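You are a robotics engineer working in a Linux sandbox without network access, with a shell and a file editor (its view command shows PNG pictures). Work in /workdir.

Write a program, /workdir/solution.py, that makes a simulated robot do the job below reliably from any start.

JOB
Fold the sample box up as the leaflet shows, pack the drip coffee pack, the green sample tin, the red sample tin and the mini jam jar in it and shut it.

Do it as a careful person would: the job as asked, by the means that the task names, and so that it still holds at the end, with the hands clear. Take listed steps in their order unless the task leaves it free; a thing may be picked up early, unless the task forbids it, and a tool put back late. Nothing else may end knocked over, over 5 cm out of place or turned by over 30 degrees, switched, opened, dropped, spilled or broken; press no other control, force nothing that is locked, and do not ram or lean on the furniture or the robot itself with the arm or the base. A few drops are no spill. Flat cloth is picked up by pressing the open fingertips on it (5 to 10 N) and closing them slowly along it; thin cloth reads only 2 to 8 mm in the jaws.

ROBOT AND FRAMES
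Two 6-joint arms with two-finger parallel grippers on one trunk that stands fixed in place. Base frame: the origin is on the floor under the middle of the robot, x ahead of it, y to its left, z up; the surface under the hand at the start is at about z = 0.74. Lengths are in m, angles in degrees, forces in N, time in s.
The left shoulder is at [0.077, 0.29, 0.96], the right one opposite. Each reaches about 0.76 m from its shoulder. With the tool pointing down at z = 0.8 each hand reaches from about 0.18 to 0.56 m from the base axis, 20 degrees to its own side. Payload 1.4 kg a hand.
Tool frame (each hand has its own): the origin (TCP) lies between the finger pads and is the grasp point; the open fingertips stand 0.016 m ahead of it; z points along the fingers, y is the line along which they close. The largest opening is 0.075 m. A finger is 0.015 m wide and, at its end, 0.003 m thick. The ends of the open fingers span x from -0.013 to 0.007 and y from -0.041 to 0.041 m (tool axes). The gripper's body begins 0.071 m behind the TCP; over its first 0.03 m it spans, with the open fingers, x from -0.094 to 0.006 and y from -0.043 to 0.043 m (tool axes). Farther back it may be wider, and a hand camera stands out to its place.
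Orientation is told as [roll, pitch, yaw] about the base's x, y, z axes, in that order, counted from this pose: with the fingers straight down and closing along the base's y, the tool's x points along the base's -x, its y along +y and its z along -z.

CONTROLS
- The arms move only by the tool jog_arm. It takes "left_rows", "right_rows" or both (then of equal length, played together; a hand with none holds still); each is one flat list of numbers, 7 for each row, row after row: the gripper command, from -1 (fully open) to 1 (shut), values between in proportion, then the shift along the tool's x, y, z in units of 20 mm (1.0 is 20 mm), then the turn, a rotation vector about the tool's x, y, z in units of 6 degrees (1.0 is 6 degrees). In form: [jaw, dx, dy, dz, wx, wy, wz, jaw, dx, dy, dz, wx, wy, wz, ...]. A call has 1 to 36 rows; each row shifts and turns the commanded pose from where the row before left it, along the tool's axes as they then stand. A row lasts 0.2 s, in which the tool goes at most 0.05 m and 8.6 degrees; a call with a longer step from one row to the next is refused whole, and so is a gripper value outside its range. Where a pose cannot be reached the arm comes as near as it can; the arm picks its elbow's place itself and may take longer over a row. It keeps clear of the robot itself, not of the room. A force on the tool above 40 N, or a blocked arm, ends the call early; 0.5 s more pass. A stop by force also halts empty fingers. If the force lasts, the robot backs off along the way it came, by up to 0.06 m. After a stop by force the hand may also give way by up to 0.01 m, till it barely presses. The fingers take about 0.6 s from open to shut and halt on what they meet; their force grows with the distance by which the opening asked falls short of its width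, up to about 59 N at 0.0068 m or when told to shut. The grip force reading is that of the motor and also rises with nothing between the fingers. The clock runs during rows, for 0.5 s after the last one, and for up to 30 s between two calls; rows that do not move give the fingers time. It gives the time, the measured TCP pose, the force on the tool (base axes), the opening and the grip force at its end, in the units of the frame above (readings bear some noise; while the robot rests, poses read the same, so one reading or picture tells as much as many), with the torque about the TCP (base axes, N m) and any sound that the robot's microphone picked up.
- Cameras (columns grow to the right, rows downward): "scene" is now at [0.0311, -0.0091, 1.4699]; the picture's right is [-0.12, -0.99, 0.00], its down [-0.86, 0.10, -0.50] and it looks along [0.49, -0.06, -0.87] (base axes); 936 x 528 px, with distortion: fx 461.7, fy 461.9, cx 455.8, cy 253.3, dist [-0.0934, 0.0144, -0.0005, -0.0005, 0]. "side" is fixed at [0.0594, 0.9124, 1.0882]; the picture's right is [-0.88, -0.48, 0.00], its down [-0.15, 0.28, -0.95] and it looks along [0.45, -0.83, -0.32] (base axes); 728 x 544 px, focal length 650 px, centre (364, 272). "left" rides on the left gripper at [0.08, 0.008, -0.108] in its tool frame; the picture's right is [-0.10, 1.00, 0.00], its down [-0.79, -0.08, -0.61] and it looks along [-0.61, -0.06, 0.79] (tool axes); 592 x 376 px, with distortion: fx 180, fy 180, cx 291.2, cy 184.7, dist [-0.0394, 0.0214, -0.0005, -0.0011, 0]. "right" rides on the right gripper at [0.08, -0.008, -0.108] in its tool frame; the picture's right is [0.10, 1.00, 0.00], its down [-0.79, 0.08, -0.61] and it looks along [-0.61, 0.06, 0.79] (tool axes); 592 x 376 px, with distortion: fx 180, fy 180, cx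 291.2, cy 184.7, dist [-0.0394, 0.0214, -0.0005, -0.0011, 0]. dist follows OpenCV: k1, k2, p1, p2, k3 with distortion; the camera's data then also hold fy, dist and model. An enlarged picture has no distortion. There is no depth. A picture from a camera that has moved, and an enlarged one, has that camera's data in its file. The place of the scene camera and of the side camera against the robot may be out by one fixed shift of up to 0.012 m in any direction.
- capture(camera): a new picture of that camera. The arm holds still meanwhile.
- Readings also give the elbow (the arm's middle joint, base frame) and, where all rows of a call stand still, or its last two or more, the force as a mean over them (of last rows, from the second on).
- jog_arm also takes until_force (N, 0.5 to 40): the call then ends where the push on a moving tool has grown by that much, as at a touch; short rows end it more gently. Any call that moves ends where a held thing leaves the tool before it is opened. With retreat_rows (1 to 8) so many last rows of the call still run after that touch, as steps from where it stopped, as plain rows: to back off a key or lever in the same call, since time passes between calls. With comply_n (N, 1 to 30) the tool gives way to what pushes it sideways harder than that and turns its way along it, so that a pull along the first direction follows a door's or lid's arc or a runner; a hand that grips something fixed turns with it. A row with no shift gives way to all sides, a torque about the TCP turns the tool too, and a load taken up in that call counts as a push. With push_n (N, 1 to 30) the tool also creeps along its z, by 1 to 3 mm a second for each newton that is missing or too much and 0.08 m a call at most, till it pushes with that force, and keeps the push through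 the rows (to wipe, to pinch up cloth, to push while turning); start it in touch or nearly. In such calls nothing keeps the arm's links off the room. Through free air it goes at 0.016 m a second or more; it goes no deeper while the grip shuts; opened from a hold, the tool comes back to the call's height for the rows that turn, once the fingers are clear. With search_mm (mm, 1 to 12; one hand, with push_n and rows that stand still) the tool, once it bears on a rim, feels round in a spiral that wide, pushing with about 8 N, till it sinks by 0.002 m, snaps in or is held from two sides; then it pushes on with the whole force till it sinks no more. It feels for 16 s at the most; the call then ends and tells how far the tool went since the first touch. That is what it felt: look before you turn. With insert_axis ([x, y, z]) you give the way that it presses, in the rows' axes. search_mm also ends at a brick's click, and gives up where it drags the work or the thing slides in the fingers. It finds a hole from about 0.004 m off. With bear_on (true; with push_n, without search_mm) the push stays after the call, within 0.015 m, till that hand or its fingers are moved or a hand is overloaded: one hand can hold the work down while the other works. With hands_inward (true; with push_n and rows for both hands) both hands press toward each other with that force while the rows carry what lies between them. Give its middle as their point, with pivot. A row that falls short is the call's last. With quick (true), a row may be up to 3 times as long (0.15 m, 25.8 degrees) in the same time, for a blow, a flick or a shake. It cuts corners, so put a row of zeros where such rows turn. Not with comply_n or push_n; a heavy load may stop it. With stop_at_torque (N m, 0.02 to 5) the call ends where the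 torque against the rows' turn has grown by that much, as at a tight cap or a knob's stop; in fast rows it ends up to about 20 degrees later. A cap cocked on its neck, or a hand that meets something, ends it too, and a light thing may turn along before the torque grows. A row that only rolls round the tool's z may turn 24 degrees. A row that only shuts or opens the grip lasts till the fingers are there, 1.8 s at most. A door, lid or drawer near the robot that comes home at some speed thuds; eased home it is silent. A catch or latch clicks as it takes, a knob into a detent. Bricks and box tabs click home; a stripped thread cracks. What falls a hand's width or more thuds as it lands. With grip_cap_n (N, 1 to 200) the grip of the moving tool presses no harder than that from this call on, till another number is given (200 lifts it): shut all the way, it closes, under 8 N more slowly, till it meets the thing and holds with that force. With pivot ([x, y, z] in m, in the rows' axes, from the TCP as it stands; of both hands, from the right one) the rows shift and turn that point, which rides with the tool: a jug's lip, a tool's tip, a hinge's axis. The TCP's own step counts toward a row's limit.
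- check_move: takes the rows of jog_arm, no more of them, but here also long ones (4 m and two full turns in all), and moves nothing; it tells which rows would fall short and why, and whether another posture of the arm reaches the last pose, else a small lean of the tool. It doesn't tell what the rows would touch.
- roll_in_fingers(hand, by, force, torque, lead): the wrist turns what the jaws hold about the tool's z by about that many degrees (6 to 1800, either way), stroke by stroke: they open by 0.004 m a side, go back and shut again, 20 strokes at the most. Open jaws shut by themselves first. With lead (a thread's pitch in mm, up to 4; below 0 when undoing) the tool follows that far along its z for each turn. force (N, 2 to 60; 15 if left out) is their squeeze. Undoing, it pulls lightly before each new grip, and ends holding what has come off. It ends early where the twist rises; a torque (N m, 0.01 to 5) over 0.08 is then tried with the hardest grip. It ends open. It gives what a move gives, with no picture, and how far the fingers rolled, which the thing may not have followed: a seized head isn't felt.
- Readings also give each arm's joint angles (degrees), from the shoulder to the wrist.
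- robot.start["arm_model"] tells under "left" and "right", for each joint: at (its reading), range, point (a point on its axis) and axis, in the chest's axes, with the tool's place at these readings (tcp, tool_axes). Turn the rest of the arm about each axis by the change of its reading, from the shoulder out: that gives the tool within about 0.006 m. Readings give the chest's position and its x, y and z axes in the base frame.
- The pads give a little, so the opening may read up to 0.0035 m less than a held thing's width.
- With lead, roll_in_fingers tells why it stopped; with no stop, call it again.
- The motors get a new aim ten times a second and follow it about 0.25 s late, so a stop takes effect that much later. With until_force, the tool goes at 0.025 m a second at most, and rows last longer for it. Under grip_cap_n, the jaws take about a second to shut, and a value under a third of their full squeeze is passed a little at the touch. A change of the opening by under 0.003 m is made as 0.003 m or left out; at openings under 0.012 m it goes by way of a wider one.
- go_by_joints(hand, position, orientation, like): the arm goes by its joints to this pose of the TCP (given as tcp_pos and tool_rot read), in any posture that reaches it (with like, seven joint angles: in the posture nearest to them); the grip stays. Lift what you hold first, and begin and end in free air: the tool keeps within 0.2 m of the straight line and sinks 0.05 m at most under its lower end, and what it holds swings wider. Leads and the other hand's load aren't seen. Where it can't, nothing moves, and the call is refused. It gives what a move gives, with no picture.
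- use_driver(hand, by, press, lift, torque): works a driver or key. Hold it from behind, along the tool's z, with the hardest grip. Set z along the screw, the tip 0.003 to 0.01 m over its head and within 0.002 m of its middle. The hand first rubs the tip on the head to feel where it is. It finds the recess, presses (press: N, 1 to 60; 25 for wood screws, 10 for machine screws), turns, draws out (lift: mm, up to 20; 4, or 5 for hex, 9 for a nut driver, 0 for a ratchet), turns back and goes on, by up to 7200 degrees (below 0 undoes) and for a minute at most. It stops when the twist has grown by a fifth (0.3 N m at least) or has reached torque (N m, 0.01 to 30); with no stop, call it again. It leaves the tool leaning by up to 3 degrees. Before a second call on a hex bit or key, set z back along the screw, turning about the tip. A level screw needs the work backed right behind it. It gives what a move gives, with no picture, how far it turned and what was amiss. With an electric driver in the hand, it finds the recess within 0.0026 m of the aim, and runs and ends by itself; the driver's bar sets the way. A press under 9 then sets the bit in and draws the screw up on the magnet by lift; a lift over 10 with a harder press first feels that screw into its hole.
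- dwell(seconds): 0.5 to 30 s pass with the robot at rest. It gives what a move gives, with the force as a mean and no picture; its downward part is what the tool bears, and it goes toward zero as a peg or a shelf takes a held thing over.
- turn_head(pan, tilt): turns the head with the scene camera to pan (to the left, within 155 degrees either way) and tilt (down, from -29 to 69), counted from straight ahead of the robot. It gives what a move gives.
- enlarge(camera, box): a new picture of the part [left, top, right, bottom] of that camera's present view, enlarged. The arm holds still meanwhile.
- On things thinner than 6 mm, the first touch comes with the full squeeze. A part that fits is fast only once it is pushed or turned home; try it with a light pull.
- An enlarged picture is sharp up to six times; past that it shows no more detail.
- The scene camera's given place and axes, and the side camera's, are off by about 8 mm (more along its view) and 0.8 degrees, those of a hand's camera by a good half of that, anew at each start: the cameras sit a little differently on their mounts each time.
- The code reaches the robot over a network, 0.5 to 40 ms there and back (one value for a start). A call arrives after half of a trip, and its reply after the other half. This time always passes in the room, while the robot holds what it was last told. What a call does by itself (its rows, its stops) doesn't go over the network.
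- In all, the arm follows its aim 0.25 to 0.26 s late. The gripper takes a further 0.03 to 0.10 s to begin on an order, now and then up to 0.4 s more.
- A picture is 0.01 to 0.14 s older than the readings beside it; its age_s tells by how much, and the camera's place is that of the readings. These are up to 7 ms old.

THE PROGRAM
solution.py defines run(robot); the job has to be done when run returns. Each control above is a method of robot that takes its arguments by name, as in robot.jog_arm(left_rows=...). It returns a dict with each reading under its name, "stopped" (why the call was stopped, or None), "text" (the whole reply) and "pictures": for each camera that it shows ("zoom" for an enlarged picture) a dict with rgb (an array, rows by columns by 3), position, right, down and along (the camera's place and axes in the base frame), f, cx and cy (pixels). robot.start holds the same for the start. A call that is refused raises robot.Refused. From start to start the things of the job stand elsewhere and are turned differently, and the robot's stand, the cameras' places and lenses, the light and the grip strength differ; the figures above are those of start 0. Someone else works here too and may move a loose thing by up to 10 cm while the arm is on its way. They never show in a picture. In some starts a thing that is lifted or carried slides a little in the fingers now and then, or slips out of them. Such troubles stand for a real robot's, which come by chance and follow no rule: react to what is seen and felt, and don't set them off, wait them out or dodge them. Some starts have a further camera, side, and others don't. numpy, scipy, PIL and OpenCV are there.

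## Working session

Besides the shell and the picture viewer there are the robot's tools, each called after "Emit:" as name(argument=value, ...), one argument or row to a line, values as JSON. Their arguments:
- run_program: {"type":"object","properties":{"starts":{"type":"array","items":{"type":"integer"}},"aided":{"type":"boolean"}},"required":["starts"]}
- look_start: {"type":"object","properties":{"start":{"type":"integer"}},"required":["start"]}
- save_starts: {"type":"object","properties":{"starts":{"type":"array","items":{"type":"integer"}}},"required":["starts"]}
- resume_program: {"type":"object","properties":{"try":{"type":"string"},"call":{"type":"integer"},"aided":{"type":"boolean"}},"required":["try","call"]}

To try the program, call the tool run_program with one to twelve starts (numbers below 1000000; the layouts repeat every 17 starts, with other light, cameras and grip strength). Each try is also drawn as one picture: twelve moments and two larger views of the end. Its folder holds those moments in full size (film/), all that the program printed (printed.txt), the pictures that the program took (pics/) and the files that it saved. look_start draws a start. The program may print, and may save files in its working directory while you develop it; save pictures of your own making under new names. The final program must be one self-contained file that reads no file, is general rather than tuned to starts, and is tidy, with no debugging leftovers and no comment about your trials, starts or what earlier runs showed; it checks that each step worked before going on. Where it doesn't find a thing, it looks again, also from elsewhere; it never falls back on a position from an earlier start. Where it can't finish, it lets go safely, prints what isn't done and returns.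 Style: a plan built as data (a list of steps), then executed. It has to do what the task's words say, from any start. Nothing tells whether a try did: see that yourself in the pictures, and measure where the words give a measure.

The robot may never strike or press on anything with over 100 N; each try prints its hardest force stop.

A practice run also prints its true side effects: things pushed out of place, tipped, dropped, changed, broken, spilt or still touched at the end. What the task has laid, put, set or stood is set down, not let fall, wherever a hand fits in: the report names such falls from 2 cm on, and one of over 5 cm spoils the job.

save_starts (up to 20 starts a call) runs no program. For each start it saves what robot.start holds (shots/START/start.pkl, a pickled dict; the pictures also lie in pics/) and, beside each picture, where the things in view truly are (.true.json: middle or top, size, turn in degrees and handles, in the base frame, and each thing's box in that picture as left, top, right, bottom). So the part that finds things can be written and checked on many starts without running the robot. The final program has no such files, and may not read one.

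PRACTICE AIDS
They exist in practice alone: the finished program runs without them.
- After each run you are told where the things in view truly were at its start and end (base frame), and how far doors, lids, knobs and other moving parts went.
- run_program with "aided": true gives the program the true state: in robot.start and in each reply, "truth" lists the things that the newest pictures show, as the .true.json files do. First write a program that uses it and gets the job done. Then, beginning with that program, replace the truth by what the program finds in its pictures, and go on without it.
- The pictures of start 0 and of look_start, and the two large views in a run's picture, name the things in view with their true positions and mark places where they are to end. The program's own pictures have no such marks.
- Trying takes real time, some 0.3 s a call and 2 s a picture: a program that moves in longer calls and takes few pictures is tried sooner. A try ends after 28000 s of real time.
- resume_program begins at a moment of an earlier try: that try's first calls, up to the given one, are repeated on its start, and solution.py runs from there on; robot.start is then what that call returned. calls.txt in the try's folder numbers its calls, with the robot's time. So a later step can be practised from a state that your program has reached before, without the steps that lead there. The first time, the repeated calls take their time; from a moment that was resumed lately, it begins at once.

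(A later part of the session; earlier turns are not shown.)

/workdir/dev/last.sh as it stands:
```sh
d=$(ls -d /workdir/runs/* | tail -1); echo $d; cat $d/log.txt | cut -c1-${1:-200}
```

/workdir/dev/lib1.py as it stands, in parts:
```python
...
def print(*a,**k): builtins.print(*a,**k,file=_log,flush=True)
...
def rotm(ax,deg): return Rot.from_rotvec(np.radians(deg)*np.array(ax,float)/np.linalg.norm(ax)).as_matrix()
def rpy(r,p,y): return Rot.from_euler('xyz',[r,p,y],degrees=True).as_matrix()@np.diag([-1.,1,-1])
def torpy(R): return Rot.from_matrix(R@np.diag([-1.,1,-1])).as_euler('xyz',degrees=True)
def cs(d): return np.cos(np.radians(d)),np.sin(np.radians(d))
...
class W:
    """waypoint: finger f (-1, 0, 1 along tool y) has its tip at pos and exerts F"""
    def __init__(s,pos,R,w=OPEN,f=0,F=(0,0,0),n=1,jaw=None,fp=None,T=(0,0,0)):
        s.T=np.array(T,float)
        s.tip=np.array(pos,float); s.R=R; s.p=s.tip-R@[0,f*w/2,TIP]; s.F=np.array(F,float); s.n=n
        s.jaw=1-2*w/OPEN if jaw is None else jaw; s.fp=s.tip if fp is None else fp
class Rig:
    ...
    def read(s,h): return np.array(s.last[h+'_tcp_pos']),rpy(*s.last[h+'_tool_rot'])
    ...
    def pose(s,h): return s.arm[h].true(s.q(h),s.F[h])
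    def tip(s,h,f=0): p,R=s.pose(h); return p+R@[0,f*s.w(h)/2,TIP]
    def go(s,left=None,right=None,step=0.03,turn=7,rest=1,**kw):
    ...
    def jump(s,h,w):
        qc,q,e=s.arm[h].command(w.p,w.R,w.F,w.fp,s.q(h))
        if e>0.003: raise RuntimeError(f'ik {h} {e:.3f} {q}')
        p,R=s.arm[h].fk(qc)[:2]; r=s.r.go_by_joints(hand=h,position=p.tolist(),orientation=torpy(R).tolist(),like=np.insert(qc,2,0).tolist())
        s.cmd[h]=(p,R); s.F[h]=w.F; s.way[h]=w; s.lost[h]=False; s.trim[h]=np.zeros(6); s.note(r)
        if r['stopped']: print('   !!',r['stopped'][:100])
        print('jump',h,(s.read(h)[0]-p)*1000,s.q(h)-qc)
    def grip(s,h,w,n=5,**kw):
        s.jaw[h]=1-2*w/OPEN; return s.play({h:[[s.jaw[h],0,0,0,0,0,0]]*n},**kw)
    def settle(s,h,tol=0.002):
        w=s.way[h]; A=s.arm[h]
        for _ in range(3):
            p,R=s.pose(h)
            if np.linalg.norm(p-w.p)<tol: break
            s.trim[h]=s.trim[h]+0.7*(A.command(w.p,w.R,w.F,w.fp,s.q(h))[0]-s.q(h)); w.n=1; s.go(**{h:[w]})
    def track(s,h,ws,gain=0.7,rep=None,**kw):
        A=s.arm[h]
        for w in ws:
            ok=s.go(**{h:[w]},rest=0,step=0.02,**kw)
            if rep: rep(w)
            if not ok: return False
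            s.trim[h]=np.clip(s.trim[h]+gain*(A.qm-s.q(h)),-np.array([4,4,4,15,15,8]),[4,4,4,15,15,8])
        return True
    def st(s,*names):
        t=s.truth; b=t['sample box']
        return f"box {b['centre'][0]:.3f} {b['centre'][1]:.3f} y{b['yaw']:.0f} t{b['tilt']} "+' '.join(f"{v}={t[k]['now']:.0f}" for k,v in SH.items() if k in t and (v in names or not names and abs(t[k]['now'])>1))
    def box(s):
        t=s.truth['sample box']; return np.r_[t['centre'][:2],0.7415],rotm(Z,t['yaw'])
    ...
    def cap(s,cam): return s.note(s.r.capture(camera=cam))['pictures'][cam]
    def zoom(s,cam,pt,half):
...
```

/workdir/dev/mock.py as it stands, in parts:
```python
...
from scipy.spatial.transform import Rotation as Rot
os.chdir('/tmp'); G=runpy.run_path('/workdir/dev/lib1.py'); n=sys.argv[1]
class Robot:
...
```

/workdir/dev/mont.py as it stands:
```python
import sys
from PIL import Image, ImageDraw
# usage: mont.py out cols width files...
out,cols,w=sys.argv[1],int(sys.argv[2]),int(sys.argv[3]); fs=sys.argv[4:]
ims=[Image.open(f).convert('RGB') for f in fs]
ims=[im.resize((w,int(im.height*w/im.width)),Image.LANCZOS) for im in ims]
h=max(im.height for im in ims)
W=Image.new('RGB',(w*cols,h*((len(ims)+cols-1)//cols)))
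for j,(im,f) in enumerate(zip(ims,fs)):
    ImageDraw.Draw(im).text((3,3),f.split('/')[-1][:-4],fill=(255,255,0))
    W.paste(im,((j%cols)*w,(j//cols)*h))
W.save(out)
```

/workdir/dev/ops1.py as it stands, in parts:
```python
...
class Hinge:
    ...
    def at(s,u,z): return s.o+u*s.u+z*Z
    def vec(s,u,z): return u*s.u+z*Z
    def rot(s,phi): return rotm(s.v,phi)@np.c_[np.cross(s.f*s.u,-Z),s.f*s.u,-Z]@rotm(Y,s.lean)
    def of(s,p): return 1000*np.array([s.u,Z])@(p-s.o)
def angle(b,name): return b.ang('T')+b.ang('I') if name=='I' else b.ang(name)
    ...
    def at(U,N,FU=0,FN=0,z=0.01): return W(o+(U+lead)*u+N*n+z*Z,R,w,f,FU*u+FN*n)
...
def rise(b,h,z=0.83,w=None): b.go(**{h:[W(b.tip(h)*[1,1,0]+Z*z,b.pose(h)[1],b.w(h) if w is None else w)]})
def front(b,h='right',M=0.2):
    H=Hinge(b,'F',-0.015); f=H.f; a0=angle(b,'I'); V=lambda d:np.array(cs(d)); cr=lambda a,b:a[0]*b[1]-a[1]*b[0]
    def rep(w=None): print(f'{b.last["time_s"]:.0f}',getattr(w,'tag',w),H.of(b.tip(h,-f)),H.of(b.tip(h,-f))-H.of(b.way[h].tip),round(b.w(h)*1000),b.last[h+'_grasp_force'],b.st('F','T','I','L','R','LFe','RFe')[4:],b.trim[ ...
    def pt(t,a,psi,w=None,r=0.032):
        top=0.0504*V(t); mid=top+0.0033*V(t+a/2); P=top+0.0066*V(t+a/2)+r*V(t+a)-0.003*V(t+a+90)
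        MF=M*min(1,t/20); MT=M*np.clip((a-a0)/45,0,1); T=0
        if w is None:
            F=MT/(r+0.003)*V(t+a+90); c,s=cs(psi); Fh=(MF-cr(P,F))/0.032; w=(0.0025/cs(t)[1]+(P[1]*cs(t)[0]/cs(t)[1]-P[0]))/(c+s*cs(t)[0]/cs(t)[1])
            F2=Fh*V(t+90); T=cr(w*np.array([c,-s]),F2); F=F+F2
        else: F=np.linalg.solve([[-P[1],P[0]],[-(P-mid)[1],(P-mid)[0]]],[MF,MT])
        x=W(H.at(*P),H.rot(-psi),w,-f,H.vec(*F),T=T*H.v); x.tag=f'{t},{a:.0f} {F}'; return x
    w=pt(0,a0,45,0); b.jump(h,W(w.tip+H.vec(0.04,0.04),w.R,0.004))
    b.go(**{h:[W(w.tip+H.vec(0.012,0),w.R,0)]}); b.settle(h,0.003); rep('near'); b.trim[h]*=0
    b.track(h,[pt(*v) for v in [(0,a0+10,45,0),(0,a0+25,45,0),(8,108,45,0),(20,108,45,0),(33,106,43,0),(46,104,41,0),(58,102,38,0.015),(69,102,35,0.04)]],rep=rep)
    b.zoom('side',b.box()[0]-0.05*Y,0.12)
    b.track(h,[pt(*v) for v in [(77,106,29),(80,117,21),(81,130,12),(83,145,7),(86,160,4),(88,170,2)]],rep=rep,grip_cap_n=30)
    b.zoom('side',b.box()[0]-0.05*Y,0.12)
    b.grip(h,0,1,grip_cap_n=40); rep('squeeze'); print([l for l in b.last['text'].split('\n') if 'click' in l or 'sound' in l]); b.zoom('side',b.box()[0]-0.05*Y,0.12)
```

```bash
cd /workdir; sh dev/last.sh 190 | head -70;  python dev/mont.py m.png 2 560 $(ls runs/035_start12/pics/*zoom*.png | tail -4)
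```

```text
/workdir/runs/035_start12
resumed /workdir/runs/034_start12/rec.pkl (0.10000000000002274, 18)
jump left [-0.1 -0.  -1.1] [ 0.2  0.3 -0.2  0.3  0.5  0.1]
hold [ 0.8 23.5  6.9] [-2.1, -1.0, 23.1]
jump right [ 3.6 -0.5  4. ] [-0.3 -0.5 -0.2 -0.1  0.2  0.1]
304 near [76.5 34.5] [ 0.8 -0.9] 0 45.7 0.398 0.179 y1 t0 L=72 R=73 LFe=83 RFe=86 F=0 T=7 I=74 [ 0.   0.5 -0.2 -0.5 -0.   0.2]
305 0,90 [-1.4 -0.9] [58.7 37.4] [0.9 0.6] 0 46.2 0.398 0.179 y1 t0 L=72 R=73 LFe=83 RFe=86 F=1 T=7 I=83 [ 0.  0. -0. -0. -0.  0.]
305 0,106 [-3.  -2.3] [49.7 32.3] [ 1.  -4.6] 0 46.3 0.398 0.179 y1 t0 L=72 R=73 LFe=83 RFe=86 F=1 T=9 I=98 [ 0.   0.2 -0.3 -0.2  0.3  0.3]
306 8,108 [-3.3 -1.5] [40.  40.1] [-1.7 -2.8] 0 46.1 0.398 0.179 y1 t0 L=72 R=73 LFe=83 RFe=86 F=5 T=10 I=106 [-0.2  0.1 -0.7 -0.1  0.1  0.2]
308 20,108 [-4.  -0.1] [18.1 66.1] [-13.7  15.4] 0 45.9 0.398 0.179 y1 t0 L=72 R=73 LFe=83 RFe=86 F=0 T=6 I=74 [-0.4 -0.3 -0.5 -0.2  0.3  0.2]
308 33,106 [-3.7 -0.7] [18.4 58.9] [-2.2  1.6] 0 46.1 0.398 0.179 y1 t0 L=72 R=73 LFe=83 RFe=86 F=0 T=6 I=74 [-0.7 -0.1  0.4  1.3  1.2 -0.4]
309 46,104 [-3.4 -1.1] [ 9.1 61.2] [ 1.2 -0.2] 0 46.1 0.398 0.179 y1 t0 L=72 R=73 LFe=83 RFe=86 F=0 T=6 I=74 [-0.6 -0.3  0.2  2.3  1.8 -0.5]
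310 58,102 [-3.1 -1.4] [-2.4 61.1] [ 2.1 -1.7] 15 0.1 0.398 0.179 y1 t0 L=72 R=73 LFe=83 RFe=86 F=0 T=6 I=74 [-0.7 -0.1  0.   2.1  1.6 -0.5]
311 69,102 [-2.8 -2. ] [-11.   55.7] [ 5.4 -5. ] 40 0.1 0.398 0.179 y1 t0 L=72 R=73 LFe=83 RFe=86 F=0 T=6 I=74 [-0.6 -0.  -0.1  1.8  1.4 -0.6]
312 77,106 [-3.7 -2.3] [-28.4  59. ] [-3.4  3.5] 40 0.0 0.398 0.179 y1 t0 L=72 R=73 LFe=83 RFe=86 F=0 T=6 I=74 [-0.5 -0.1 -0.3  1.3  1.1 -0.4]
313 80,117 [-3.  -3.7] [-23.   40.1] [ 4.7 -7.4] 40 0.1 0.398 0.179 y1 t0 L=72 R=73 LFe=83 RFe=86 F=0 T=6 I=74 [-0.5  0.1 -0.6  2.2  1.6 -0.6]
314 81,130 [-2.8 -4. ] [-25.9  35.7] [ 0.6 -3.9] 35 0.0 0.398 0.179 y1 t0 L=72 R=73 LFe=83 RFe=86 F=0 T=6 I=74 [-0.5 -0.4 -0.4  1.5  1.3 -0.6]
315 83,145 [-3.3 -2.9] [-32.5  37.4] [-9.   6.5] 30 0.0 0.398 0.179 y1 t0 L=72 R=73 LFe=83 RFe=86 F=0 T=6 I=74 [-0.5 -0.7 -0.5  1.7  1.3 -0.5]
316 86,160 [-3.5 -1.7] [-28.3  31.2] [-9.7  7.4] 22 0.1 0.398 0.179 y1 t0 L=72 R=73 LFe=83 RFe=86 F=0 T=6 I=74 [-0.5 -0.4 -0.3  2.8  2.1 -0.4]
317 88,170 [-3.7 -0.9] [-21.3  26.8] [-6.9  6.3] 17 0.1 0.398 0.179 y1 t0 L=72 R=73 LFe=83 RFe=86 F=0 T=6 I=74 [-0.7 -0.2  0.2  3.4  2.3 -0.6]
318 squeeze [-12.7  27.5] [1.7 7. ] 0 23.8 0.398 0.179 y1 t0 L=72 R=73 LFe=83 RFe=86 F=0 T=6 I=74 [-0.7  0.1  0.4  4.   2.7 -0.7]
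[]
box 0.398 0.179 y1 t0 L=72 R=73 LFe=83 RFe=86 LBe=87 RBe=86 T=6 I=74
```

View /workdir/m.png

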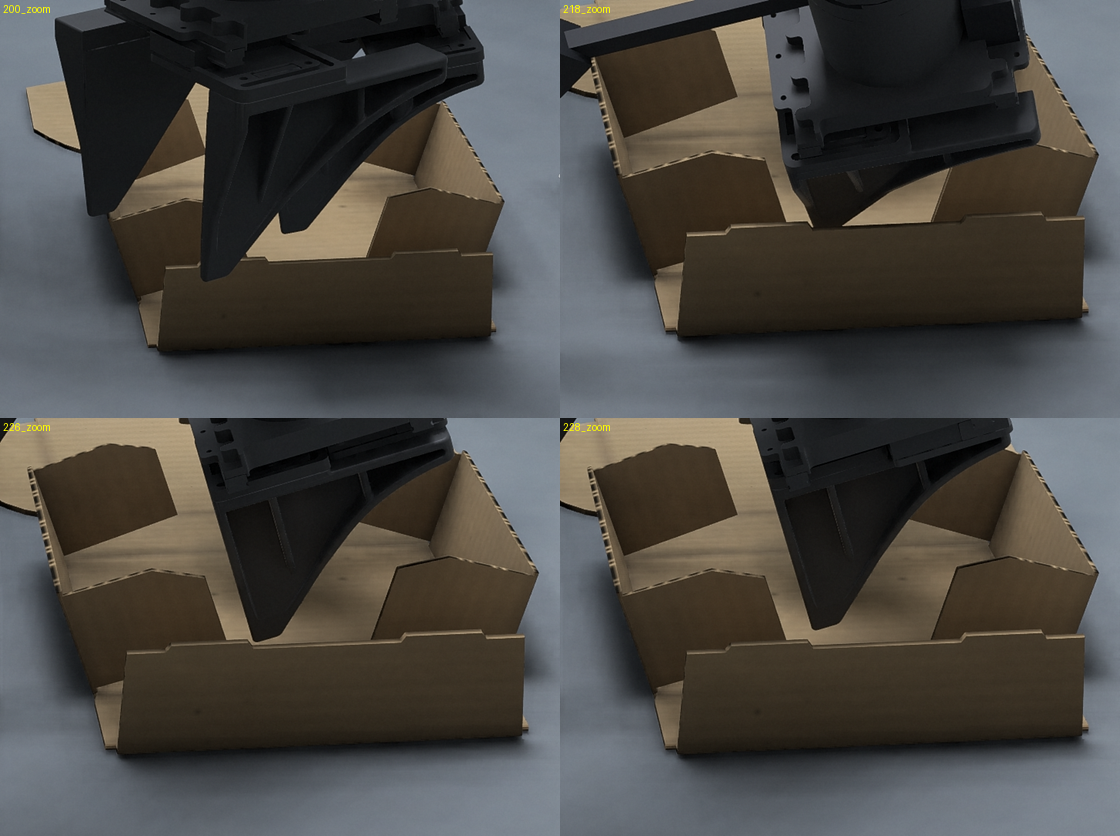

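```bash
cd /workdir; python - <<'E'
s=open('dev/lib1.py').read()
a=s.index('    def track('); b=s.index('    def st(s,*names)')
s=s[:a]+'''    def track(s,h,ws,gain=0.7,rep=None,off=np.zeros(3),**kw):
        for w in ws:
            n=getattr(w,'free',np.zeros(3)); off=off-n*(n@off); p=w.p; w.p=p+off; w.off=off
            ok=s.go(**{h:[w]},rest=0,step=0.02,**kw); w.p=p
            if rep: rep(w)
            if not ok: return off
            off=off+gain*(w.tip-s.tip(h,w.f)); off=off*min(1,0.035/np.linalg.norm(off))
        return off
'''+s[b:]
s=s.replace("s.T=np.array(T,float)\n","s.T=np.array(T,float); s.f=f\n")
open('dev/lib1.py','w').write(s)
s=open('dev/ops1.py').read()
s=s[:s.index('def front(')]+'''def front(b,h='right',M=0.18):
    H=Hinge(b,'F',-0.015); f=H.f; a0=angle(b,'I'); V=lambda d:np.array(cs(d)); cr=lambda a,b:a[0]*b[1]-a[1]*b[0]
    def rep(w=None): print(f'{b.last["time_s"]:.0f}',getattr(w,'tag',w),H.of(b.tip(h,-f)),H.of(b.tip(h,b.way[h].f))-H.of(b.way[h].tip),round(b.w(h)*1000),round(b.last[h+'_grasp_force']),b.st('F','T','I','L','R','LFe','RFe')[4:],H.of(H.o+getattr(w,'off',0)))
    def point(t,a,r): return 0.0504*V(t)+0.0066*V(t+a/2)+r*V(t+a)-0.003*V(t+a+90)
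    def one(t,psi,w=0,MF=M,Fn=6.5,a=a0+17,r=0.012):
        P=point(t,a,r); n=V(t+a+90); F=Fn*n+V(t+a)*max(0,MF-Fn*cr(P,n))/cr(P,V(t+a))
        x=W(H.at(*P),H.rot(-psi),w,-f,H.vec(*F)); x.free=H.vec(*P)/np.linalg.norm(P); x.tag=f'{t},{a:.0f} {F}'; return x
    def two(t,a,r,psi):
        P=point(t,a,r); F=M*np.clip((a-a0)/45,0,1)/(r+0.003)*V(t+a+90); c,s=cs(psi); cot=cs(t)[0]/cs(t)[1]
        w=(0.0025/cs(t)[1]+P[1]*cot-P[0])/(c+s*cot); Q=P+w*np.array([c,-s]); F2=(M-cr(P,F))/np.linalg.norm(Q)*V(t+90)
        x=W(H.at(*Q),H.rot(-psi),w,f,H.vec(*(F+F2)),T=cr(P-Q,F)*H.v); x.tag=f'{t},{a:.0f} {Q*1000} {F+F2}'; return x
    w=one(0,45,a=a0); b.jump(h,W(w.tip+H.vec(0.04,0.05),w.R,0.004))
    b.go(**{h:[W(w.tip+H.vec(0.012,0),w.R,0)]}); b.settle(h,0.003); rep('near'); b.trim[h]*=0
    b.go(**{h:[one(0,45,MF=0,Fn=2,a=a0+5),one(0,45,MF=0.12)]},step=0.015); rep('touch')
    off=b.track(h,[one(8,45,MF=0.24),one(20,45,MF=0.27),one(34,45,MF=0.22),one(48,45),one(60,45,0.012),one(70,45,0.026)],rep=rep)
    b.zoom('side',b.box()[0]-0.05*Y,0.12)
    off=b.track(h,[two(*v) for v in [(76,92,0.018,42),(79,90,0.03,35),(80,102,0.033,28),(80,117,0.032,21),(81,130,0.032,12),(83,145,0.032,7),(86,160,0.032,4),(88,170,0.032,2)]],rep=rep,grip_cap_n=30,off=off)
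    b.zoom('side',b.box()[0]-0.05*Y,0.12)
    b.grip(h,0,1,grip_cap_n=40); rep('squeeze'); print([l for l in b.last['text'].split('\\n') if 'click' in l or 'sound' in l]); b.zoom('side',b.box()[0]-0.05*Y,0.12)
'''
open('dev/ops1.py','w').write(s)
E
cat > /tmp/body.py <<'E'
def run(robot):
    b=Rig(robot,'/workdir/runs/021_start12/cal.pkl'); c,Rb=b.box()
    front(b); print(b.st())
E
cat dev/lib1.py dev/ops1.py /tmp/body.py > solution.py; python dev/mock.py 12 0.4 0.18;  sed -n 161,165p runs/035_start12/calls.txt
```

```text
ok 15.999999999999996
161 296.8 s go_by_joints
162 299.0 s jog_arm
163 300.5 s jog_arm
164 300.6 s capture
165 301.7 s go_by_joints
```

Emit:
resume_program(
  try="035_start12",
  call=164,
  aided=true,
)

```text
start 12: the program ran to its end; ended at 320 s after 23 calls; force stops 0; side effects: sb box is still touched; picture: runs/036_start12/film.png
truly, at the start (base frame, m): sample box middle [0.353, 0.104, 0.741], turned 1.0 degrees; drip coffee pack middle [0.291, -0.306, 0.754], turned -16.0 degrees; sample box inside top [0.353, 0.105, 0.743], turned 1.0 degrees; sample tin middle [0.35, -0.15, 0.754], turned 6.0 degrees; sample tin middle [0.428, -0.322, 0.754], turned -27.0 degrees; mini jam jar middle [0.236, -0.138, 0.757], turned -81.0 degrees; sample box left front ear middle [0.244, -0.004, 0.741], turned to -0.0 degrees (shut 90.0, open 0.0); sample box left side middle [0.242, 0.101, 0.741], turned to 0.0 degrees (shut 90.0, open 0.0); sample box front wall middle [0.356, -0.001, 0.741], turned to -0.0 degrees (shut 90.0, open 0.0); sample box wall top middle [0.356, -0.029, 0.741], turned to -0.0 degrees (shut 90.0, open 0.0); sample box inner wall middle [0.357, -0.057, 0.741], turned to -0.0 degrees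 (shut 90.0, open 0.0); sample box left back ear middle [0.24, 0.205, 0.741], turned to 0.0 degrees (shut 90.0, open 0.0); sample box back wall middle [0.351, 0.208, 0.741], turned to -0.0 degrees (shut 90.0, open 0.0); sample box right front ear middle [0.467, 0.001, 0.741], turned to -0.0 degrees (shut 90.0, open 0.0); sample box right side middle [0.465, 0.106, 0.741], turned to 0.0 degrees (shut 90.0, open 0.0); sample box right back ear middle [0.463, 0.21, 0.741], turned to 0.0 degrees (shut 90.0, open 0.0)
truly, at the end (base frame, m): sample box middle [0.398, 0.179, 0.741], turned 1.0 degrees; drip coffee pack middle [0.291, -0.306, 0.754], turned -16.0 degrees; sample box inside top [0.398, 0.181, 0.743], turned 1.0 degrees; sample tin middle [0.35, -0.15, 0.754], turned 6.0 degrees; sample tin middle [0.428, -0.322, 0.754], turned -27.0 degrees; mini jam jar middle [0.236, -0.138, 0.757], turned -81.0 degrees; sample box left front ear middle [0.333, 0.098, 0.774], turned to 83.3 degrees (shut 90.0, open 0.0); sample box back wall middle [0.396, 0.283, 0.741], turned to 0.0 degrees (shut 90.0, open 0.0); sample box front wall middle [0.4, 0.075, 0.742], turned to 0.8 degrees (shut 90.0, open 0.0); sample box right back ear middle [0.464, 0.258, 0.774], turned to 86.5 degrees (shut 90.0, open 0.0); sample box left back ear middle [0.329, 0.255, 0.774], turned to 86.6 degrees (shut 90.0, open 0.0); sample box right front ear middle [0.466, 0.103, 0.774], turned to 86.0 degrees (shut 90.0, open 0.0); sample box left side middle [0.304, 0.177, 0.765], turned to 72.2 degrees (shut 90.0, open 0.0); sample box inner wall middle [0.401, 0.04, 0.767], turned to 75.1 degrees (shut 90.0, open 0.0); sample box wall top middle [0.401, 0.046, 0.743], turned to 6.1 degrees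 (shut 90.0, open 0.0); sample box right side middle [0.492, 0.181, 0.766], turned to 72.8 degrees (shut 90.0, open 0.0)
truly, parts that move: sample box left front ear turns from 90 (shut) to 0 (open) degrees: -0 at the start, -0 to 83.3 on the way, 83.3 at the end; sample box left side turns from 90 (shut) to 0 (open) degrees: 0 at the start, 0 to 72.2 on the way, 72.2 at the end; sample box front wall turns from 90 (shut) to 0 (open) degrees: -0 at the start, -0 to 6.6 on the way, 0.8 at the end; sample box wall top turns from 90 (shut) to 0 (open) degrees: -0 at the start, -0 to 12.5 on the way, 6.1 at the end; sample box inner wall turns from 90 (shut) to 0 (open) degrees: -0 at the start, -0 to 137.6 on the way, 75.1 at the end; sample box left back ear turns from 90 (shut) to 0 (open) degrees: 0 at the start, 0 to 86.6 on the way, 86.6 at the end; sample box back wall turns from 90 (shut) to 0 (open) degrees: -0 at the start, -0 to -0 on the way, 0 at the end; sample box right front ear turns from 90 (shut) to 0 (open) degrees: -0 at the start, -0 to 86 on the way, 86 at the end
```

```bash
cd /workdir; sh dev/last.sh 190 | head -70;  python dev/mont.py m.png 3 420 $(ls runs/036_start12/pics/*zoom*.png | tail -3)
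```

```text
/workdir/runs/036_start12
resumed /workdir/runs/035_start12/rec.pkl (0.10000000000002274, 3)
jump right [ 4.9 -0.4  4.8] [-0.3 -0.5 -0.6  0.5  0.2 -0.4]
304 near [73.2 15.1] [ 0.9 -0.5] 0 46 0.398 0.179 y1 t0 L=72 R=73 LFe=83 RFe=86 F=0 T=7 I=74 [0. 0.]
305 touch [40.8 33.1] [-15.4  15.8] 0 46 0.398 0.179 y1 t0 L=72 R=73 LFe=83 RFe=86 F=7 T=11 I=109 [0. 0.]
306 8,98 [-7.1  1.2] [31.6 45.7] [-21.7  20.8] 0 46 0.398 0.179 y1 t0 L=72 R=73 LFe=83 RFe=86 F=5 T=11 I=110 [0. 0.]
307 20,98 [-7.4  0.2] [32.7 44.8] [-14.2   9.4] 0 46 0.398 0.179 y1 t0 L=72 R=73 LFe=83 RFe=86 F=4 T=11 I=110 [ 12.5 -16.6]
308 34,98 [-6.7 -2.3] [42.3 37. ] [ 5.4 -8.7] 0 46 0.398 0.179 y1 t0 L=72 R=73 LFe=83 RFe=86 F=-0 T=10 I=109 [ 24.9 -20.1]
308 48,98 [-5.3 -4.2] [44.  35.4] [ 19.2 -17.8] 0 46 0.398 0.179 y1 t0 L=72 R=73 LFe=83 RFe=86 F=-0 T=9 I=106 [ 22.8 -10.6]
310 60,98 [-4.3 -5.2] [32.1 34. ] [ 18.9 -23.3] 12 0 0.398 0.179 y1 t0 L=72 R=73 LFe=83 RFe=86 F=5 T=12 I=120 [ 8.4 -1.9]
310 70,98 [-3.4 -5.9] [22.8 29.3] [ 19.8 -29.3] 26 1 0.398 0.179 y1 t0 L=72 R=73 LFe=83 RFe=86 F=-0 T=12 I=138 [-5.6  0.3]
312 76,92 [13. 42.] [-3.4 -1.4] [-36.4  81. ] [-28.1  19.1] 29 0 0.398 0.179 y1 t0 L=72 R=73 LFe=83 RFe=86 F=1 T=6 I=76 [-19.4  20.8]
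313 79,90 [10.4 40.3] [-3.5 -0.5] [-37.7  79.8] [-15.7  13.9] 41 0 0.398 0.179 y1 t0 L=72 R=73 LFe=83 RFe=86 F=1 T=6 I=75 [0.2 7.5]
314 80,102 [ 9.  36.5] [-3.  -1.8] [-26.2  57.4] [0.5 0.4] 41 0 0.398 0.179 y1 t0 L=72 R=73 LFe=83 RFe=86 F=1 T=6 I=75 [11.2 -2.3]
315 80,117 [ 8.5 33.6] [-2.4 -3.4] [-17.4  37. ] [  9.6 -10.3] 38 0 0.398 0.179 y1 t0 L=72 R=73 LFe=83 RFe=86 F=1 T=6 I=75 [10.8 -2.6]
316 81,130 [ 7.6 32.3] [-2.3 -3.6] [-27.9  36.9] [-1.2 -3.2] 35 0 0.398 0.179 y1 t0 L=72 R=73 LFe=83 RFe=86 F=1 T=6 I=75 [4.1 4.6]
317 83,145 [ 5.9 27.4] [-3.9 -2.5] [-43.1  40.6] [-19.6   7.1] 30 0 0.398 0.179 y1 t0 L=72 R=73 LFe=83 RFe=86 F=1 T=6 I=75 [5.  6.9]
318 86,160 [ 4.1 22.3] [-6.5 -1.3] [-44.   37.4] [-26.7  10.2] 22 0 0.398 0.179 y1 t0 L=72 R=73 LFe=83 RFe=86 F=1 T=6 I=75 [18.7  1.9]
319 88,170 [ 3.2 19.9] [-8.3 -0.6] [-40.6  34.7] [-27.1  10.7] 17 0 0.398 0.179 y1 t0 L=72 R=73 LFe=83 RFe=86 F=1 T=6 I=75 [34.6 -4.9]
320 squeeze [-31.6  31.8] [-34.8  12. ] 0 30 0.398 0.179 y1 t0 L=72 R=73 LFe=83 RFe=86 F=1 T=6 I=75 [0. 0.]
[]
box 0.398 0.179 y1 t0 L=72 R=73 LFe=83 RFe=86 LBe=87 RBe=86 T=6 I=75
```

View /workdir/m.png

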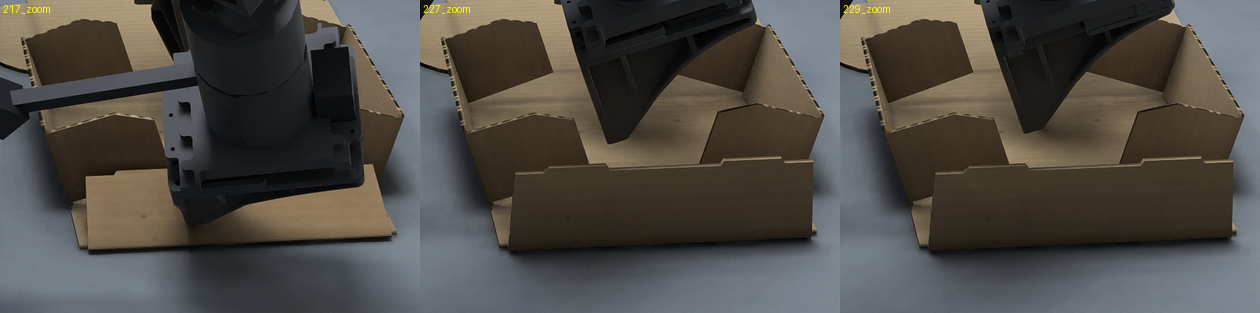

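```bash
cd /workdir; python - <<'E'
s=open('dev/ops1.py').read()
s=s[:s.index('def front(')]+'''def clamp(b,h='left',y=0.02,N=20):
    c,Rb=b.box(); R=Rb@rotm(Y,2)@rpy(0,-15,-90); b.trim[h]*=0; at=lambda x,z:c+Rb@[x,y,z]
    b.jump(h,W(at(-0.095,0.09),R,0.05)); b.go(**{h:[W(at(-0.093,0.012),R,0.05)]}); b.settle(h,0.003); b.trim[h]*=0
    b.go(**{h:[W(at(-0.09,0.009),R,0.03),W(at(-0.087,0.008),R,0.012),W(at(-0.0865,0.007),R,0.,n=5)]},grip_cap_n=20); print('clamp',Rb.T@(b.tip(h)-c)*1000,b.w(h),b.st('L','LFe'))
    P=b.tip(h); P[2]=0.743; b.go(**{h:[W(P,R,0,0,-N*Z)]},step=0.015); print('clamp',Rb.T@(b.tip(h)-c)*1000,torpy(Rb.T@b.pose(h)[1]),b.last[h+'_wrist_force'],b.st('L','LFe'))
def front(b,h='right'):
    H=Hinge(b,'F',0.005); f=H.f; a0=angle(b,'I'); V=lambda d:np.array(cs(d)); cr=lambda a,b:a[0]*b[1]-a[1]*b[0]
    def rep(w=None): print(f'{b.last["time_s"]:.0f}',getattr(w,'tag',w),H.of(b.tip(h,-f)),H.of(b.tip(h,b.way[h].f))-H.of(b.way[h].tip),round(b.w(h)*1000),round(b.last[h+'_grasp_force']),b.st('F','T','I','L','R','LFe','RFe')[4:],H.of(H.o+getattr(w,'off',0)))
    def point(t,a,r): return 0.0504*V(t)+0.0066*V(t+a/2)+r*V(t+a)-0.003*V(t+a+90)
    def one(t,a,r,psi,Fn,w=0):
        x=W(H.at(*point(t,a,r)),H.rot(-psi),w,-f,H.vec(*Fn*V(t+a+90))); x.tag=f'{t},{a:.0f}'; return x
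    def two(t,a,r,psi,M=0.18):
        P=point(t,a,r); F=M/(r+0.003)*V(t+a+90); c,s=cs(psi); cot=cs(t)[0]/cs(t)[1]
        w=(0.0025/cs(t)[1]+P[1]*cot-P[0])/(c+s*cot); Q=P+w*np.array([c,-s]); F2=max(0,M-cr(P,F))/np.linalg.norm(Q)*V(t+90)
        x=W(H.at(*Q),H.rot(-psi),w,f,H.vec(*(F+F2)),T=cr(P-Q,F)*H.v); x.tag=f'{t},{a:.0f} {Q*1000} {F+F2}'; return x
    e=0.052+0.054*cs(a0)[0]; R=H.rot(-48)
    b.jump(h,W(H.at(e+0.025,0.06),R,0.004))
    b.go(**{h:[W(H.at(e+0.015,0.03),R,0),W(H.at(e+0.005,0.004),R,0)]}); b.settle(h,0.003); rep('near'); b.trim[h]*=0
    b.go(**{h:[W(H.at(0.097,0.003),R,0)]},step=0.01); rep('touch')
    off=b.track(h,[one(*v) for v in [(3,15,0.04,48,1),(10,25,0.039,48,2.2),(20,32,0.037,47,3),(35,33,0.036,46,2.6),(50,30,0.036,45,2.3),(65,28,0.036,44,2.3),(80,28,0.036,43,2.3),(90,30,0.036,42,3),(90,45,0.036,41,6,0.012),(90,60,0.035,39,5.5,0.03),(90,75,0.034,35,5,0.042)]],rep=rep)
    b.zoom('side',b.box()[0]-0.05*Y,0.12)
    off=b.track(h,[two(*v) for v in [(86,94,0.033,30),(86,112,0.032,20),(86,130,0.032,12),(86,145,0.032,7),(87,160,0.032,4),(88,170,0.032,2)]],rep=rep,grip_cap_n=30,off=off)
    b.zoom('side',b.box()[0]-0.05*Y,0.12)
    b.grip(h,0,1,grip_cap_n=40); rep('squeeze'); print([l for l in b.last['text'].split('\\n') if 'click' in l or 'sound' in l]); b.zoom('side',b.box()[0]-0.05*Y,0.12)
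'''
open('dev/ops1.py','w').write(s)
E
cat > /tmp/body.py <<'E'
def run(robot):
    b=Rig(robot,'/workdir/runs/021_start12/cal.pkl'); c,Rb=b.box()
    clamp(b); b.cap('side'); front(b); print(b.st())
E
cat dev/lib1.py dev/ops1.py /tmp/body.py > solution.py; python dev/mock.py 12 0.4 0.18
```

```text
ok 22.09999999999999
```

Emit:
resume_program(
  try="032_start12",
  call=141,
  aided=true,
)

```text
start 12: the program ran to its end; ended at 287 s after 31 calls; force stops 0; side effects: sb box inner is still touched; sb box left side is still touched; picture: runs/037_start12/film.png
truly, at the start (base frame, m): sample box middle [0.353, 0.104, 0.741], turned 1.0 degrees; drip coffee pack middle [0.291, -0.306, 0.754], turned -16.0 degrees; sample box inside top [0.353, 0.105, 0.743], turned 1.0 degrees; sample tin middle [0.35, -0.15, 0.754], turned 6.0 degrees; sample tin middle [0.428, -0.322, 0.754], turned -27.0 degrees; mini jam jar middle [0.236, -0.138, 0.757], turned -81.0 degrees; sample box left front ear middle [0.244, -0.004, 0.741], turned to -0.0 degrees (shut 90.0, open 0.0); sample box left side middle [0.242, 0.101, 0.741], turned to 0.0 degrees (shut 90.0, open 0.0); sample box front wall middle [0.356, -0.001, 0.741], turned to -0.0 degrees (shut 90.0, open 0.0); sample box wall top middle [0.356, -0.029, 0.741], turned to -0.0 degrees (shut 90.0, open 0.0); sample box inner wall middle [0.357, -0.057, 0.741], turned to -0.0 degrees (shut 90.0, open 0.0); sample box left back ear middle [0.24, 0.205, 0.741], turned to 0.0 degrees (shut 90.0, open 0.0); sample box back wall middle [0.351, 0.208, 0.741], turned to -0.0 degrees (shut 90.0, open 0.0); sample box right front ear middle [0.467, 0.001, 0.741], turned to -0.0 degrees (shut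 90.0, open 0.0); sample box right side middle [0.465, 0.106, 0.741], turned to 0.0 degrees (shut 90.0, open 0.0); sample box right back ear middle [0.463, 0.21, 0.741], turned to 0.0 degrees (shut 90.0, open 0.0)
truly, at the end (base frame, m): sample box middle [0.403, 0.19, 0.741], turned 6.0 degrees; drip coffee pack middle [0.291, -0.306, 0.754], turned -16.0 degrees; sample box inside top [0.403, 0.192, 0.743], turned 6.0 degrees; sample tin middle [0.35, -0.15, 0.754], turned 6.0 degrees; sample tin middle [0.428, -0.322, 0.754], turned -27.0 degrees; mini jam jar middle [0.236, -0.138, 0.757], turned -81.0 degrees; sample box inner wall middle [0.41, 0.122, 0.819], turned to 19.7 degrees (shut 90.0, open 0.0); sample box left side middle [0.318, 0.181, 0.767], turned to 91.7 degrees (shut 90.0, open 0.0); sample box wall top middle [0.412, 0.108, 0.795], turned to 18.9 degrees (shut 90.0, open 0.0); sample box left back ear middle [0.337, 0.261, 0.766], turned to 86.7 degrees (shut 90.0, open 0.0); sample box front wall middle [0.412, 0.109, 0.767], turned to 84.7 degrees (shut 90.0, open 0.0); sample box left front ear middle [0.355, 0.108, 0.766], turned to 89.5 degrees (shut 90.0, open 0.0); sample box right front ear middle [0.477, 0.121, 0.774], turned to 87.8 degrees (shut 90.0, open 0.0); sample box back wall middle [0.392, 0.294, 0.741], turned to 0.0 degrees (shut 90.0, open 0.0); sample box right side middle [0.496, 0.2, 0.766], turned to 72.8 degrees (shut 90.0, open 0.0); sample box right back ear middle [0.461, 0.274, 0.774], turned to 86.5 degrees (shut 90.0, open 0.0)
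truly, parts that move: sample box left front ear turns from 90 (shut) to 0 (open) degrees: -0 at the start, -0 to 90.3 on the way, 89.5 at the end; sample box left side turns from 90 (shut) to 0 (open) degrees: 0 at the start, 0 to 91.9 on the way, 91.7 at the end; sample box front wall turns from 90 (shut) to 0 (open) degrees: -0 at the start, -0 to 90.6 on the way, 84.7 at the end; sample box wall top turns from 90 (shut) to 0 (open) degrees: -0 at the start, -0 to 18.9 on the way, 18.9 at the end; sample box inner wall turns from 90 (shut) to 0 (open) degrees: -0 at the start, -0 to 20.4 on the way, 19.7 at the end; sample box left back ear turns from 90 (shut) to 0 (open) degrees: 0 at the start, 0 to 86.7 on the way, 86.7 at the end; sample box back wall turns from 90 (shut) to 0 (open) degrees: -0 at the start, -0 to -0 on the way, 0 at the end; sample box right front ear turns from 90 (shut) to 0 (open) degrees: -0 at the start, -0 to 93.4 on the way, 87.8 at the end
```

```bash
cd /workdir; sh dev/last.sh 190 | head -70;  python dev/mont.py m.png 3 420 $(ls runs/037_start12/pics/*zoom*.png | tail -3)
```

```text
/workdir/runs/037_start12
resumed /workdir/runs/032_start12/rec.pkl (0.0, 14)
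jump left [ 0.9  0.1 -1.1] [ 0.2  0.7 -0.5  0.2  0.4  0.1]
clamp [-85.8  19.8   9. ] 0.0024 box 0.400 0.176 y1 t0 L=92 LFe=83
clamp [-85.3  19.8   8.1] [ -1.8 -15.  -89.5] [-1.7, -0.5, 25.2] box 0.400 0.176 y1 t0 L=92 LFe=83
jump right [3.3 1.  4.9] [ 0.1 -0.6 -0.6  0.6  0.3 -0.4]
270 near [110.4   4.5] [0.1 0.5] 0 42 0.400 0.176 y1 t0 L=92 R=73 LFe=83 RFe=86 F=-0 T=4 I=6 [0. 0.]
271 touch [101.3   2.6] [ 4.3 -0.4] 0 41 0.400 0.176 y1 t0 L=92 R=73 LFe=83 RFe=86 F=-0 T=4 I=6 [0. 0.]
272 3,15 [100.9   8. ] [ 5.1 -5.4] 0 42 0.400 0.176 y1 t0 L=92 R=73 LFe=83 RFe=86 F=1 T=6 I=8 [0. 0.]
273 10,25 [90.4 32.3] [1.  1.1] 0 42 0.400 0.176 y1 t0 L=91 R=73 LFe=84 RFe=86 F=8 T=14 I=17 [-3.6  3.8]
274 20,32 [73.9 52. ] [-3.9  3.5] 0 41 0.400 0.176 y1 t0 L=90 R=73 LFe=84 RFe=86 F=20 T=18 I=20 [-4.3  3. ]
274 35,33 [59.3 68.8] [-2.4  2.5] 0 41 0.400 0.176 y1 t0 L=91 R=73 LFe=88 RFe=86 F=35 T=16 I=19 [-1.5  0.5]
275 50,30 [43.  79.2] [-1.4 -0.3] 0 41 0.400 0.176 y1 t0 L=92 R=73 LFe=88 RFe=86 F=50 T=15 I=17 [ 0.2 -1.2]
276 65,28 [23.7 89.5] [0.1 1.3] 0 41 0.400 0.176 y1 t0 L=92 R=73 LFe=89 RFe=86 F=64 T=13 I=16 [ 1.2 -1. ]
277 80,28 [-0.2 92.2] [-0.3  0.9] 0 41 0.400 0.176 y1 t0 L=92 R=73 LFe=89 RFe=86 F=80 T=13 I=15 [ 1.1 -1.9]
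278 90,30 [-15.7  89.2] [ 1.4 -0.3] 0 42 0.400 0.176 y1 t0 L=92 R=73 LFe=90 RFe=93 F=90 T=13 I=15 [ 1.3 -2.5]
279 90,45 [-17.4  87.6] [8.5 3.5] 12 0 0.400 0.177 y2 t0 L=92 R=73 LFe=90 RFe=93 F=91 T=12 I=14 [ 0.3 -2.3]
280 90,60 [-23.4  86.9] [ 8.7 10.7] 30 0 0.401 0.182 y4 t0 L=92 R=73 LFe=90 RFe=93 F=90 T=13 I=14 [-5.6 -4.7]
280 90,75 [-30.7  86.5] [ 5.4 19.2] 42 0 0.403 0.188 y6 t0 L=92 R=73 LFe=90 RFe=93 F=90 T=13 I=14 [-11.7 -12.2]
282 86,94 [ 5.  35.6] [-0.3 -5. ] [-32.7  84.9] [-0.8 24.9] 44 0 0.403 0.190 y6 t0 L=92 R=73 LFe=90 RFe=93 F=90 T=13 I=14 [-15.5 -25.6]
282 86,112 [ 4.8 33.5] [-1.2 -4.7] [-32.   82.7] [-0.5 33.5] 40 0 0.403 0.190 y6 t0 L=92 R=73 LFe=90 RFe=93 F=90 T=13 I=14 [-11.4 -32.8]
283 86,130 [ 4.6 29.8] [-2.5 -3.8] [-30.6  82.5] [-1.5 43.4] 35 0 0.403 0.190 y6 t0 L=92 R=73 LFe=90 RFe=93 F=90 T=13 I=14 [ -6.7 -34. ]
284 86,145 [ 4.3 26.1] [-4.2 -2.7] [-29.9  83.9] [-5.6 52. ] 29 0 0.403 0.190 y6 t0 L=92 R=73 LFe=90 RFe=92 F=90 T=14 I=14 [ -3.  -34.5]
286 87,160 [ 3.7 21.9] [-6.6 -1.4] [-28.8  84. ] [-10.4  58.1] 22 0 0.403 0.190 y6 t0 L=92 R=73 LFe=90 RFe=91 F=89 T=15 I=15 [  0.4 -34.7]
   !! row 1 (row 1: the arm would meet the other arm; short by 0.012 m and 1.0 degrees)
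286 88,170 [ 3.2 19.9] [-8.3 -0.6] [-31.8  84.4] [-18.9  61.4] 16 0 0.403 0.190 y6 t0 L=92 R=73 LFe=90 RFe=90 F=88 T=16 I=16 [  3.5 -34.6]
287 squeeze [-31.3  83.7] [-34.5  63.8] 0 44 0.403 0.190 y6 t0 L=92 R=73 LFe=90 RFe=88 F=85 T=19 I=20 [0. 0.]
[]
box 0.403 0.190 y6 t0 L=92 R=73 LFe=90 RFe=88 LBe=87 RBe=86 F=85 T=19 I=20
```

View /workdir/m.png

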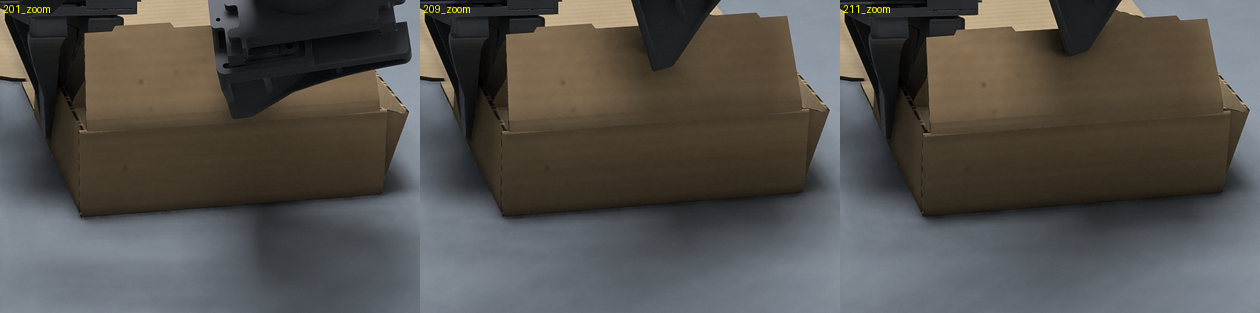

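```bash
cd /workdir; sed -n 141,148p runs/034_start12/calls.txt; python - <<'E'
s=open('dev/ops1.py').read()
a=s.index("    e=0.052+0.054*cs(a0)[0]; R=H.rot(-48)"); b=s.index("    b.zoom('side',b.box()[0]-0.05*Y,0.12)",a)
s=s[:a]+'''    e=0.057+0.0475*cs(a0)[0]; R=H.rot(-48); z=max(0.003,0.0475*cs(a0)[1]-0.012)
    b.jump(h,W(H.at(e+0.025,0.06),R,0.004))
    b.go(**{h:[W(H.at(e+0.02,0.03),R,0),W(H.at(e+0.005,z),R,0)]}); b.settle(h,0.003); rep('near'); b.trim[h]*=0
    b.go(**{h:[W(H.at(e-0.012,z),R,0)]},step=0.01); rep('touch')
    off=b.track(h,[one(*v) for v in [(2,a0+10,0.035,48,1.5),(9,a0+20,0.034,48,2.8),(20,a0+27,0.033,47,3.5),(35,a0+24,0.033,46,3),(50,a0+21,0.033,45,2.8),(65,a0+20,0.033,44,2.8),(80,a0+20,0.033,43,2.8),(90,a0+25,0.033,42,3.5,0.012),(90,max(65,a0+35),0.033,39,5.5,0.03),(90,82,0.033,34,5.5,0.042)]],rep=rep)
'''+s[b:]
s=s.replace("H=Hinge(b,'F',0.005)","H=Hinge(b,'F',0.01)").replace("y=0.02,N=20","y=0.03,N=17").replace("(86,94,0.033,30)","(86,100,0.033,27)").replace("(86,112,0.032,20)","(86,115,0.032,19)")
open('dev/ops1.py','w').write(s)
E
cat > /tmp/body.py <<'E'
def run(robot):
    b=Rig(robot,'/workdir/runs/021_start12/cal.pkl'); c,Rb=b.box(); rise(b,'left',0.84)
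    clamp(b); b.cap('side'); front(b); print(b.st())
E
cat dev/lib1.py dev/ops1.py /tmp/body.py > solution.py; python dev/mock.py 12 0.4 0.18
```

```text
141 257.0 s go_by_joints
142 257.9 s jog_arm
143 258.9 s jog_arm
144 260.6 s jog_arm
145 264.3 s jog_arm
146 267.3 s jog_arm
147 268.2 s jog_arm
148 269.1 s jog_arm
ok 23.29999999999999
```

Emit:
resume_program(
  try="034_start12",
  call=146,
  aided=true,
)

```text
start 12: the program ran to its end; ended at 299 s after 31 calls; force stops 0; side effects: sb box inner is still touched; sb box left side is still touched; picture: runs/038_start12/film.png
truly, at the start (base frame, m): sample box middle [0.353, 0.104, 0.741], turned 1.0 degrees; drip coffee pack middle [0.291, -0.306, 0.754], turned -16.0 degrees; sample box inside top [0.353, 0.105, 0.743], turned 1.0 degrees; sample tin middle [0.35, -0.15, 0.754], turned 6.0 degrees; sample tin middle [0.428, -0.322, 0.754], turned -27.0 degrees; mini jam jar middle [0.236, -0.138, 0.757], turned -81.0 degrees; sample box left front ear middle [0.244, -0.004, 0.741], turned to -0.0 degrees (shut 90.0, open 0.0); sample box left side middle [0.242, 0.101, 0.741], turned to 0.0 degrees (shut 90.0, open 0.0); sample box front wall middle [0.356, -0.001, 0.741], turned to -0.0 degrees (shut 90.0, open 0.0); sample box wall top middle [0.356, -0.029, 0.741], turned to -0.0 degrees (shut 90.0, open 0.0); sample box inner wall middle [0.357, -0.057, 0.741], turned to -0.0 degrees (shut 90.0, open 0.0); sample box left back ear middle [0.24, 0.205, 0.741], turned to 0.0 degrees (shut 90.0, open 0.0); sample box back wall middle [0.351, 0.208, 0.741], turned to -0.0 degrees (shut 90.0, open 0.0); sample box right front ear middle [0.467, 0.001, 0.741], turned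 to -0.0 degrees (shut 90.0, open 0.0); sample box right side middle [0.465, 0.106, 0.741], turned to 0.0 degrees (shut 90.0, open 0.0); sample box right back ear middle [0.463, 0.21, 0.741], turned to 0.0 degrees (shut 90.0, open 0.0)
truly, at the end (base frame, m): sample box middle [0.399, 0.176, 0.741], turned 1.0 degrees; drip coffee pack middle [0.291, -0.306, 0.754], turned -16.0 degrees; sample box inside top [0.399, 0.178, 0.743], turned 1.0 degrees; sample tin middle [0.35, -0.15, 0.754], turned 6.0 degrees; sample tin middle [0.428, -0.322, 0.754], turned -27.0 degrees; mini jam jar middle [0.236, -0.138, 0.757], turned -81.0 degrees; sample box inner wall middle [0.401, 0.126, 0.794], turned to 74.2 degrees (shut 90.0, open 0.0); sample box left side middle [0.314, 0.175, 0.767], turned to 91.6 degrees (shut 90.0, open 0.0); sample box wall top middle [0.401, 0.1, 0.795], turned to 22.3 degrees (shut 90.0, open 0.0); sample box left back ear middle [0.34, 0.252, 0.766], turned to 86.6 degrees (shut 90.0, open 0.0); sample box front wall middle [0.401, 0.098, 0.767], turned to 91.4 degrees (shut 90.0, open 0.0); sample box right front ear middle [0.463, 0.108, 0.771], turned to 101.7 degrees (shut 90.0, open 0.0); sample box left front ear middle [0.342, 0.111, 0.766], turned to 113.0 degrees (shut 90.0, open 0.0); sample box right side middle [0.49, 0.178, 0.766], turned to 80.8 degrees (shut 90.0, open 0.0); sample box back wall middle [0.397, 0.281, 0.741], turned to 0.0 degrees (shut 90.0, open 0.0); sample box right back ear middle [0.461, 0.255, 0.771], turned to 86.5 degrees (shut 90.0, open 0.0)
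truly, parts that move: sample box left front ear turns from 90 (shut) to 0 (open) degrees: -0 at the start, -0 to 115.1 on the way, 113 at the end; sample box left side turns from 90 (shut) to 0 (open) degrees: 0 at the start, 0 to 91.8 on the way, 91.6 at the end; sample box front wall turns from 90 (shut) to 0 (open) degrees: -0 at the start, -0 to 91.5 on the way, 91.4 at the end; sample box wall top turns from 90 (shut) to 0 (open) degrees: -0 at the start, -0 to 22.3 on the way, 22.3 at the end; sample box inner wall turns from 90 (shut) to 0 (open) degrees: -0 at the start, -0 to 74.2 on the way, 74.2 at the end; sample box left back ear turns from 90 (shut) to 0 (open) degrees: 0 at the start, 0 to 86.7 on the way, 86.6 at the end; sample box back wall turns from 90 (shut) to 0 (open) degrees: -0 at the start, -0 to -0 on the way, 0 at the end; sample box right front ear turns from 90 (shut) to 0 (open) degrees: -0 at the start, -0 to 105.3 on the way, 101.7 at the end
```

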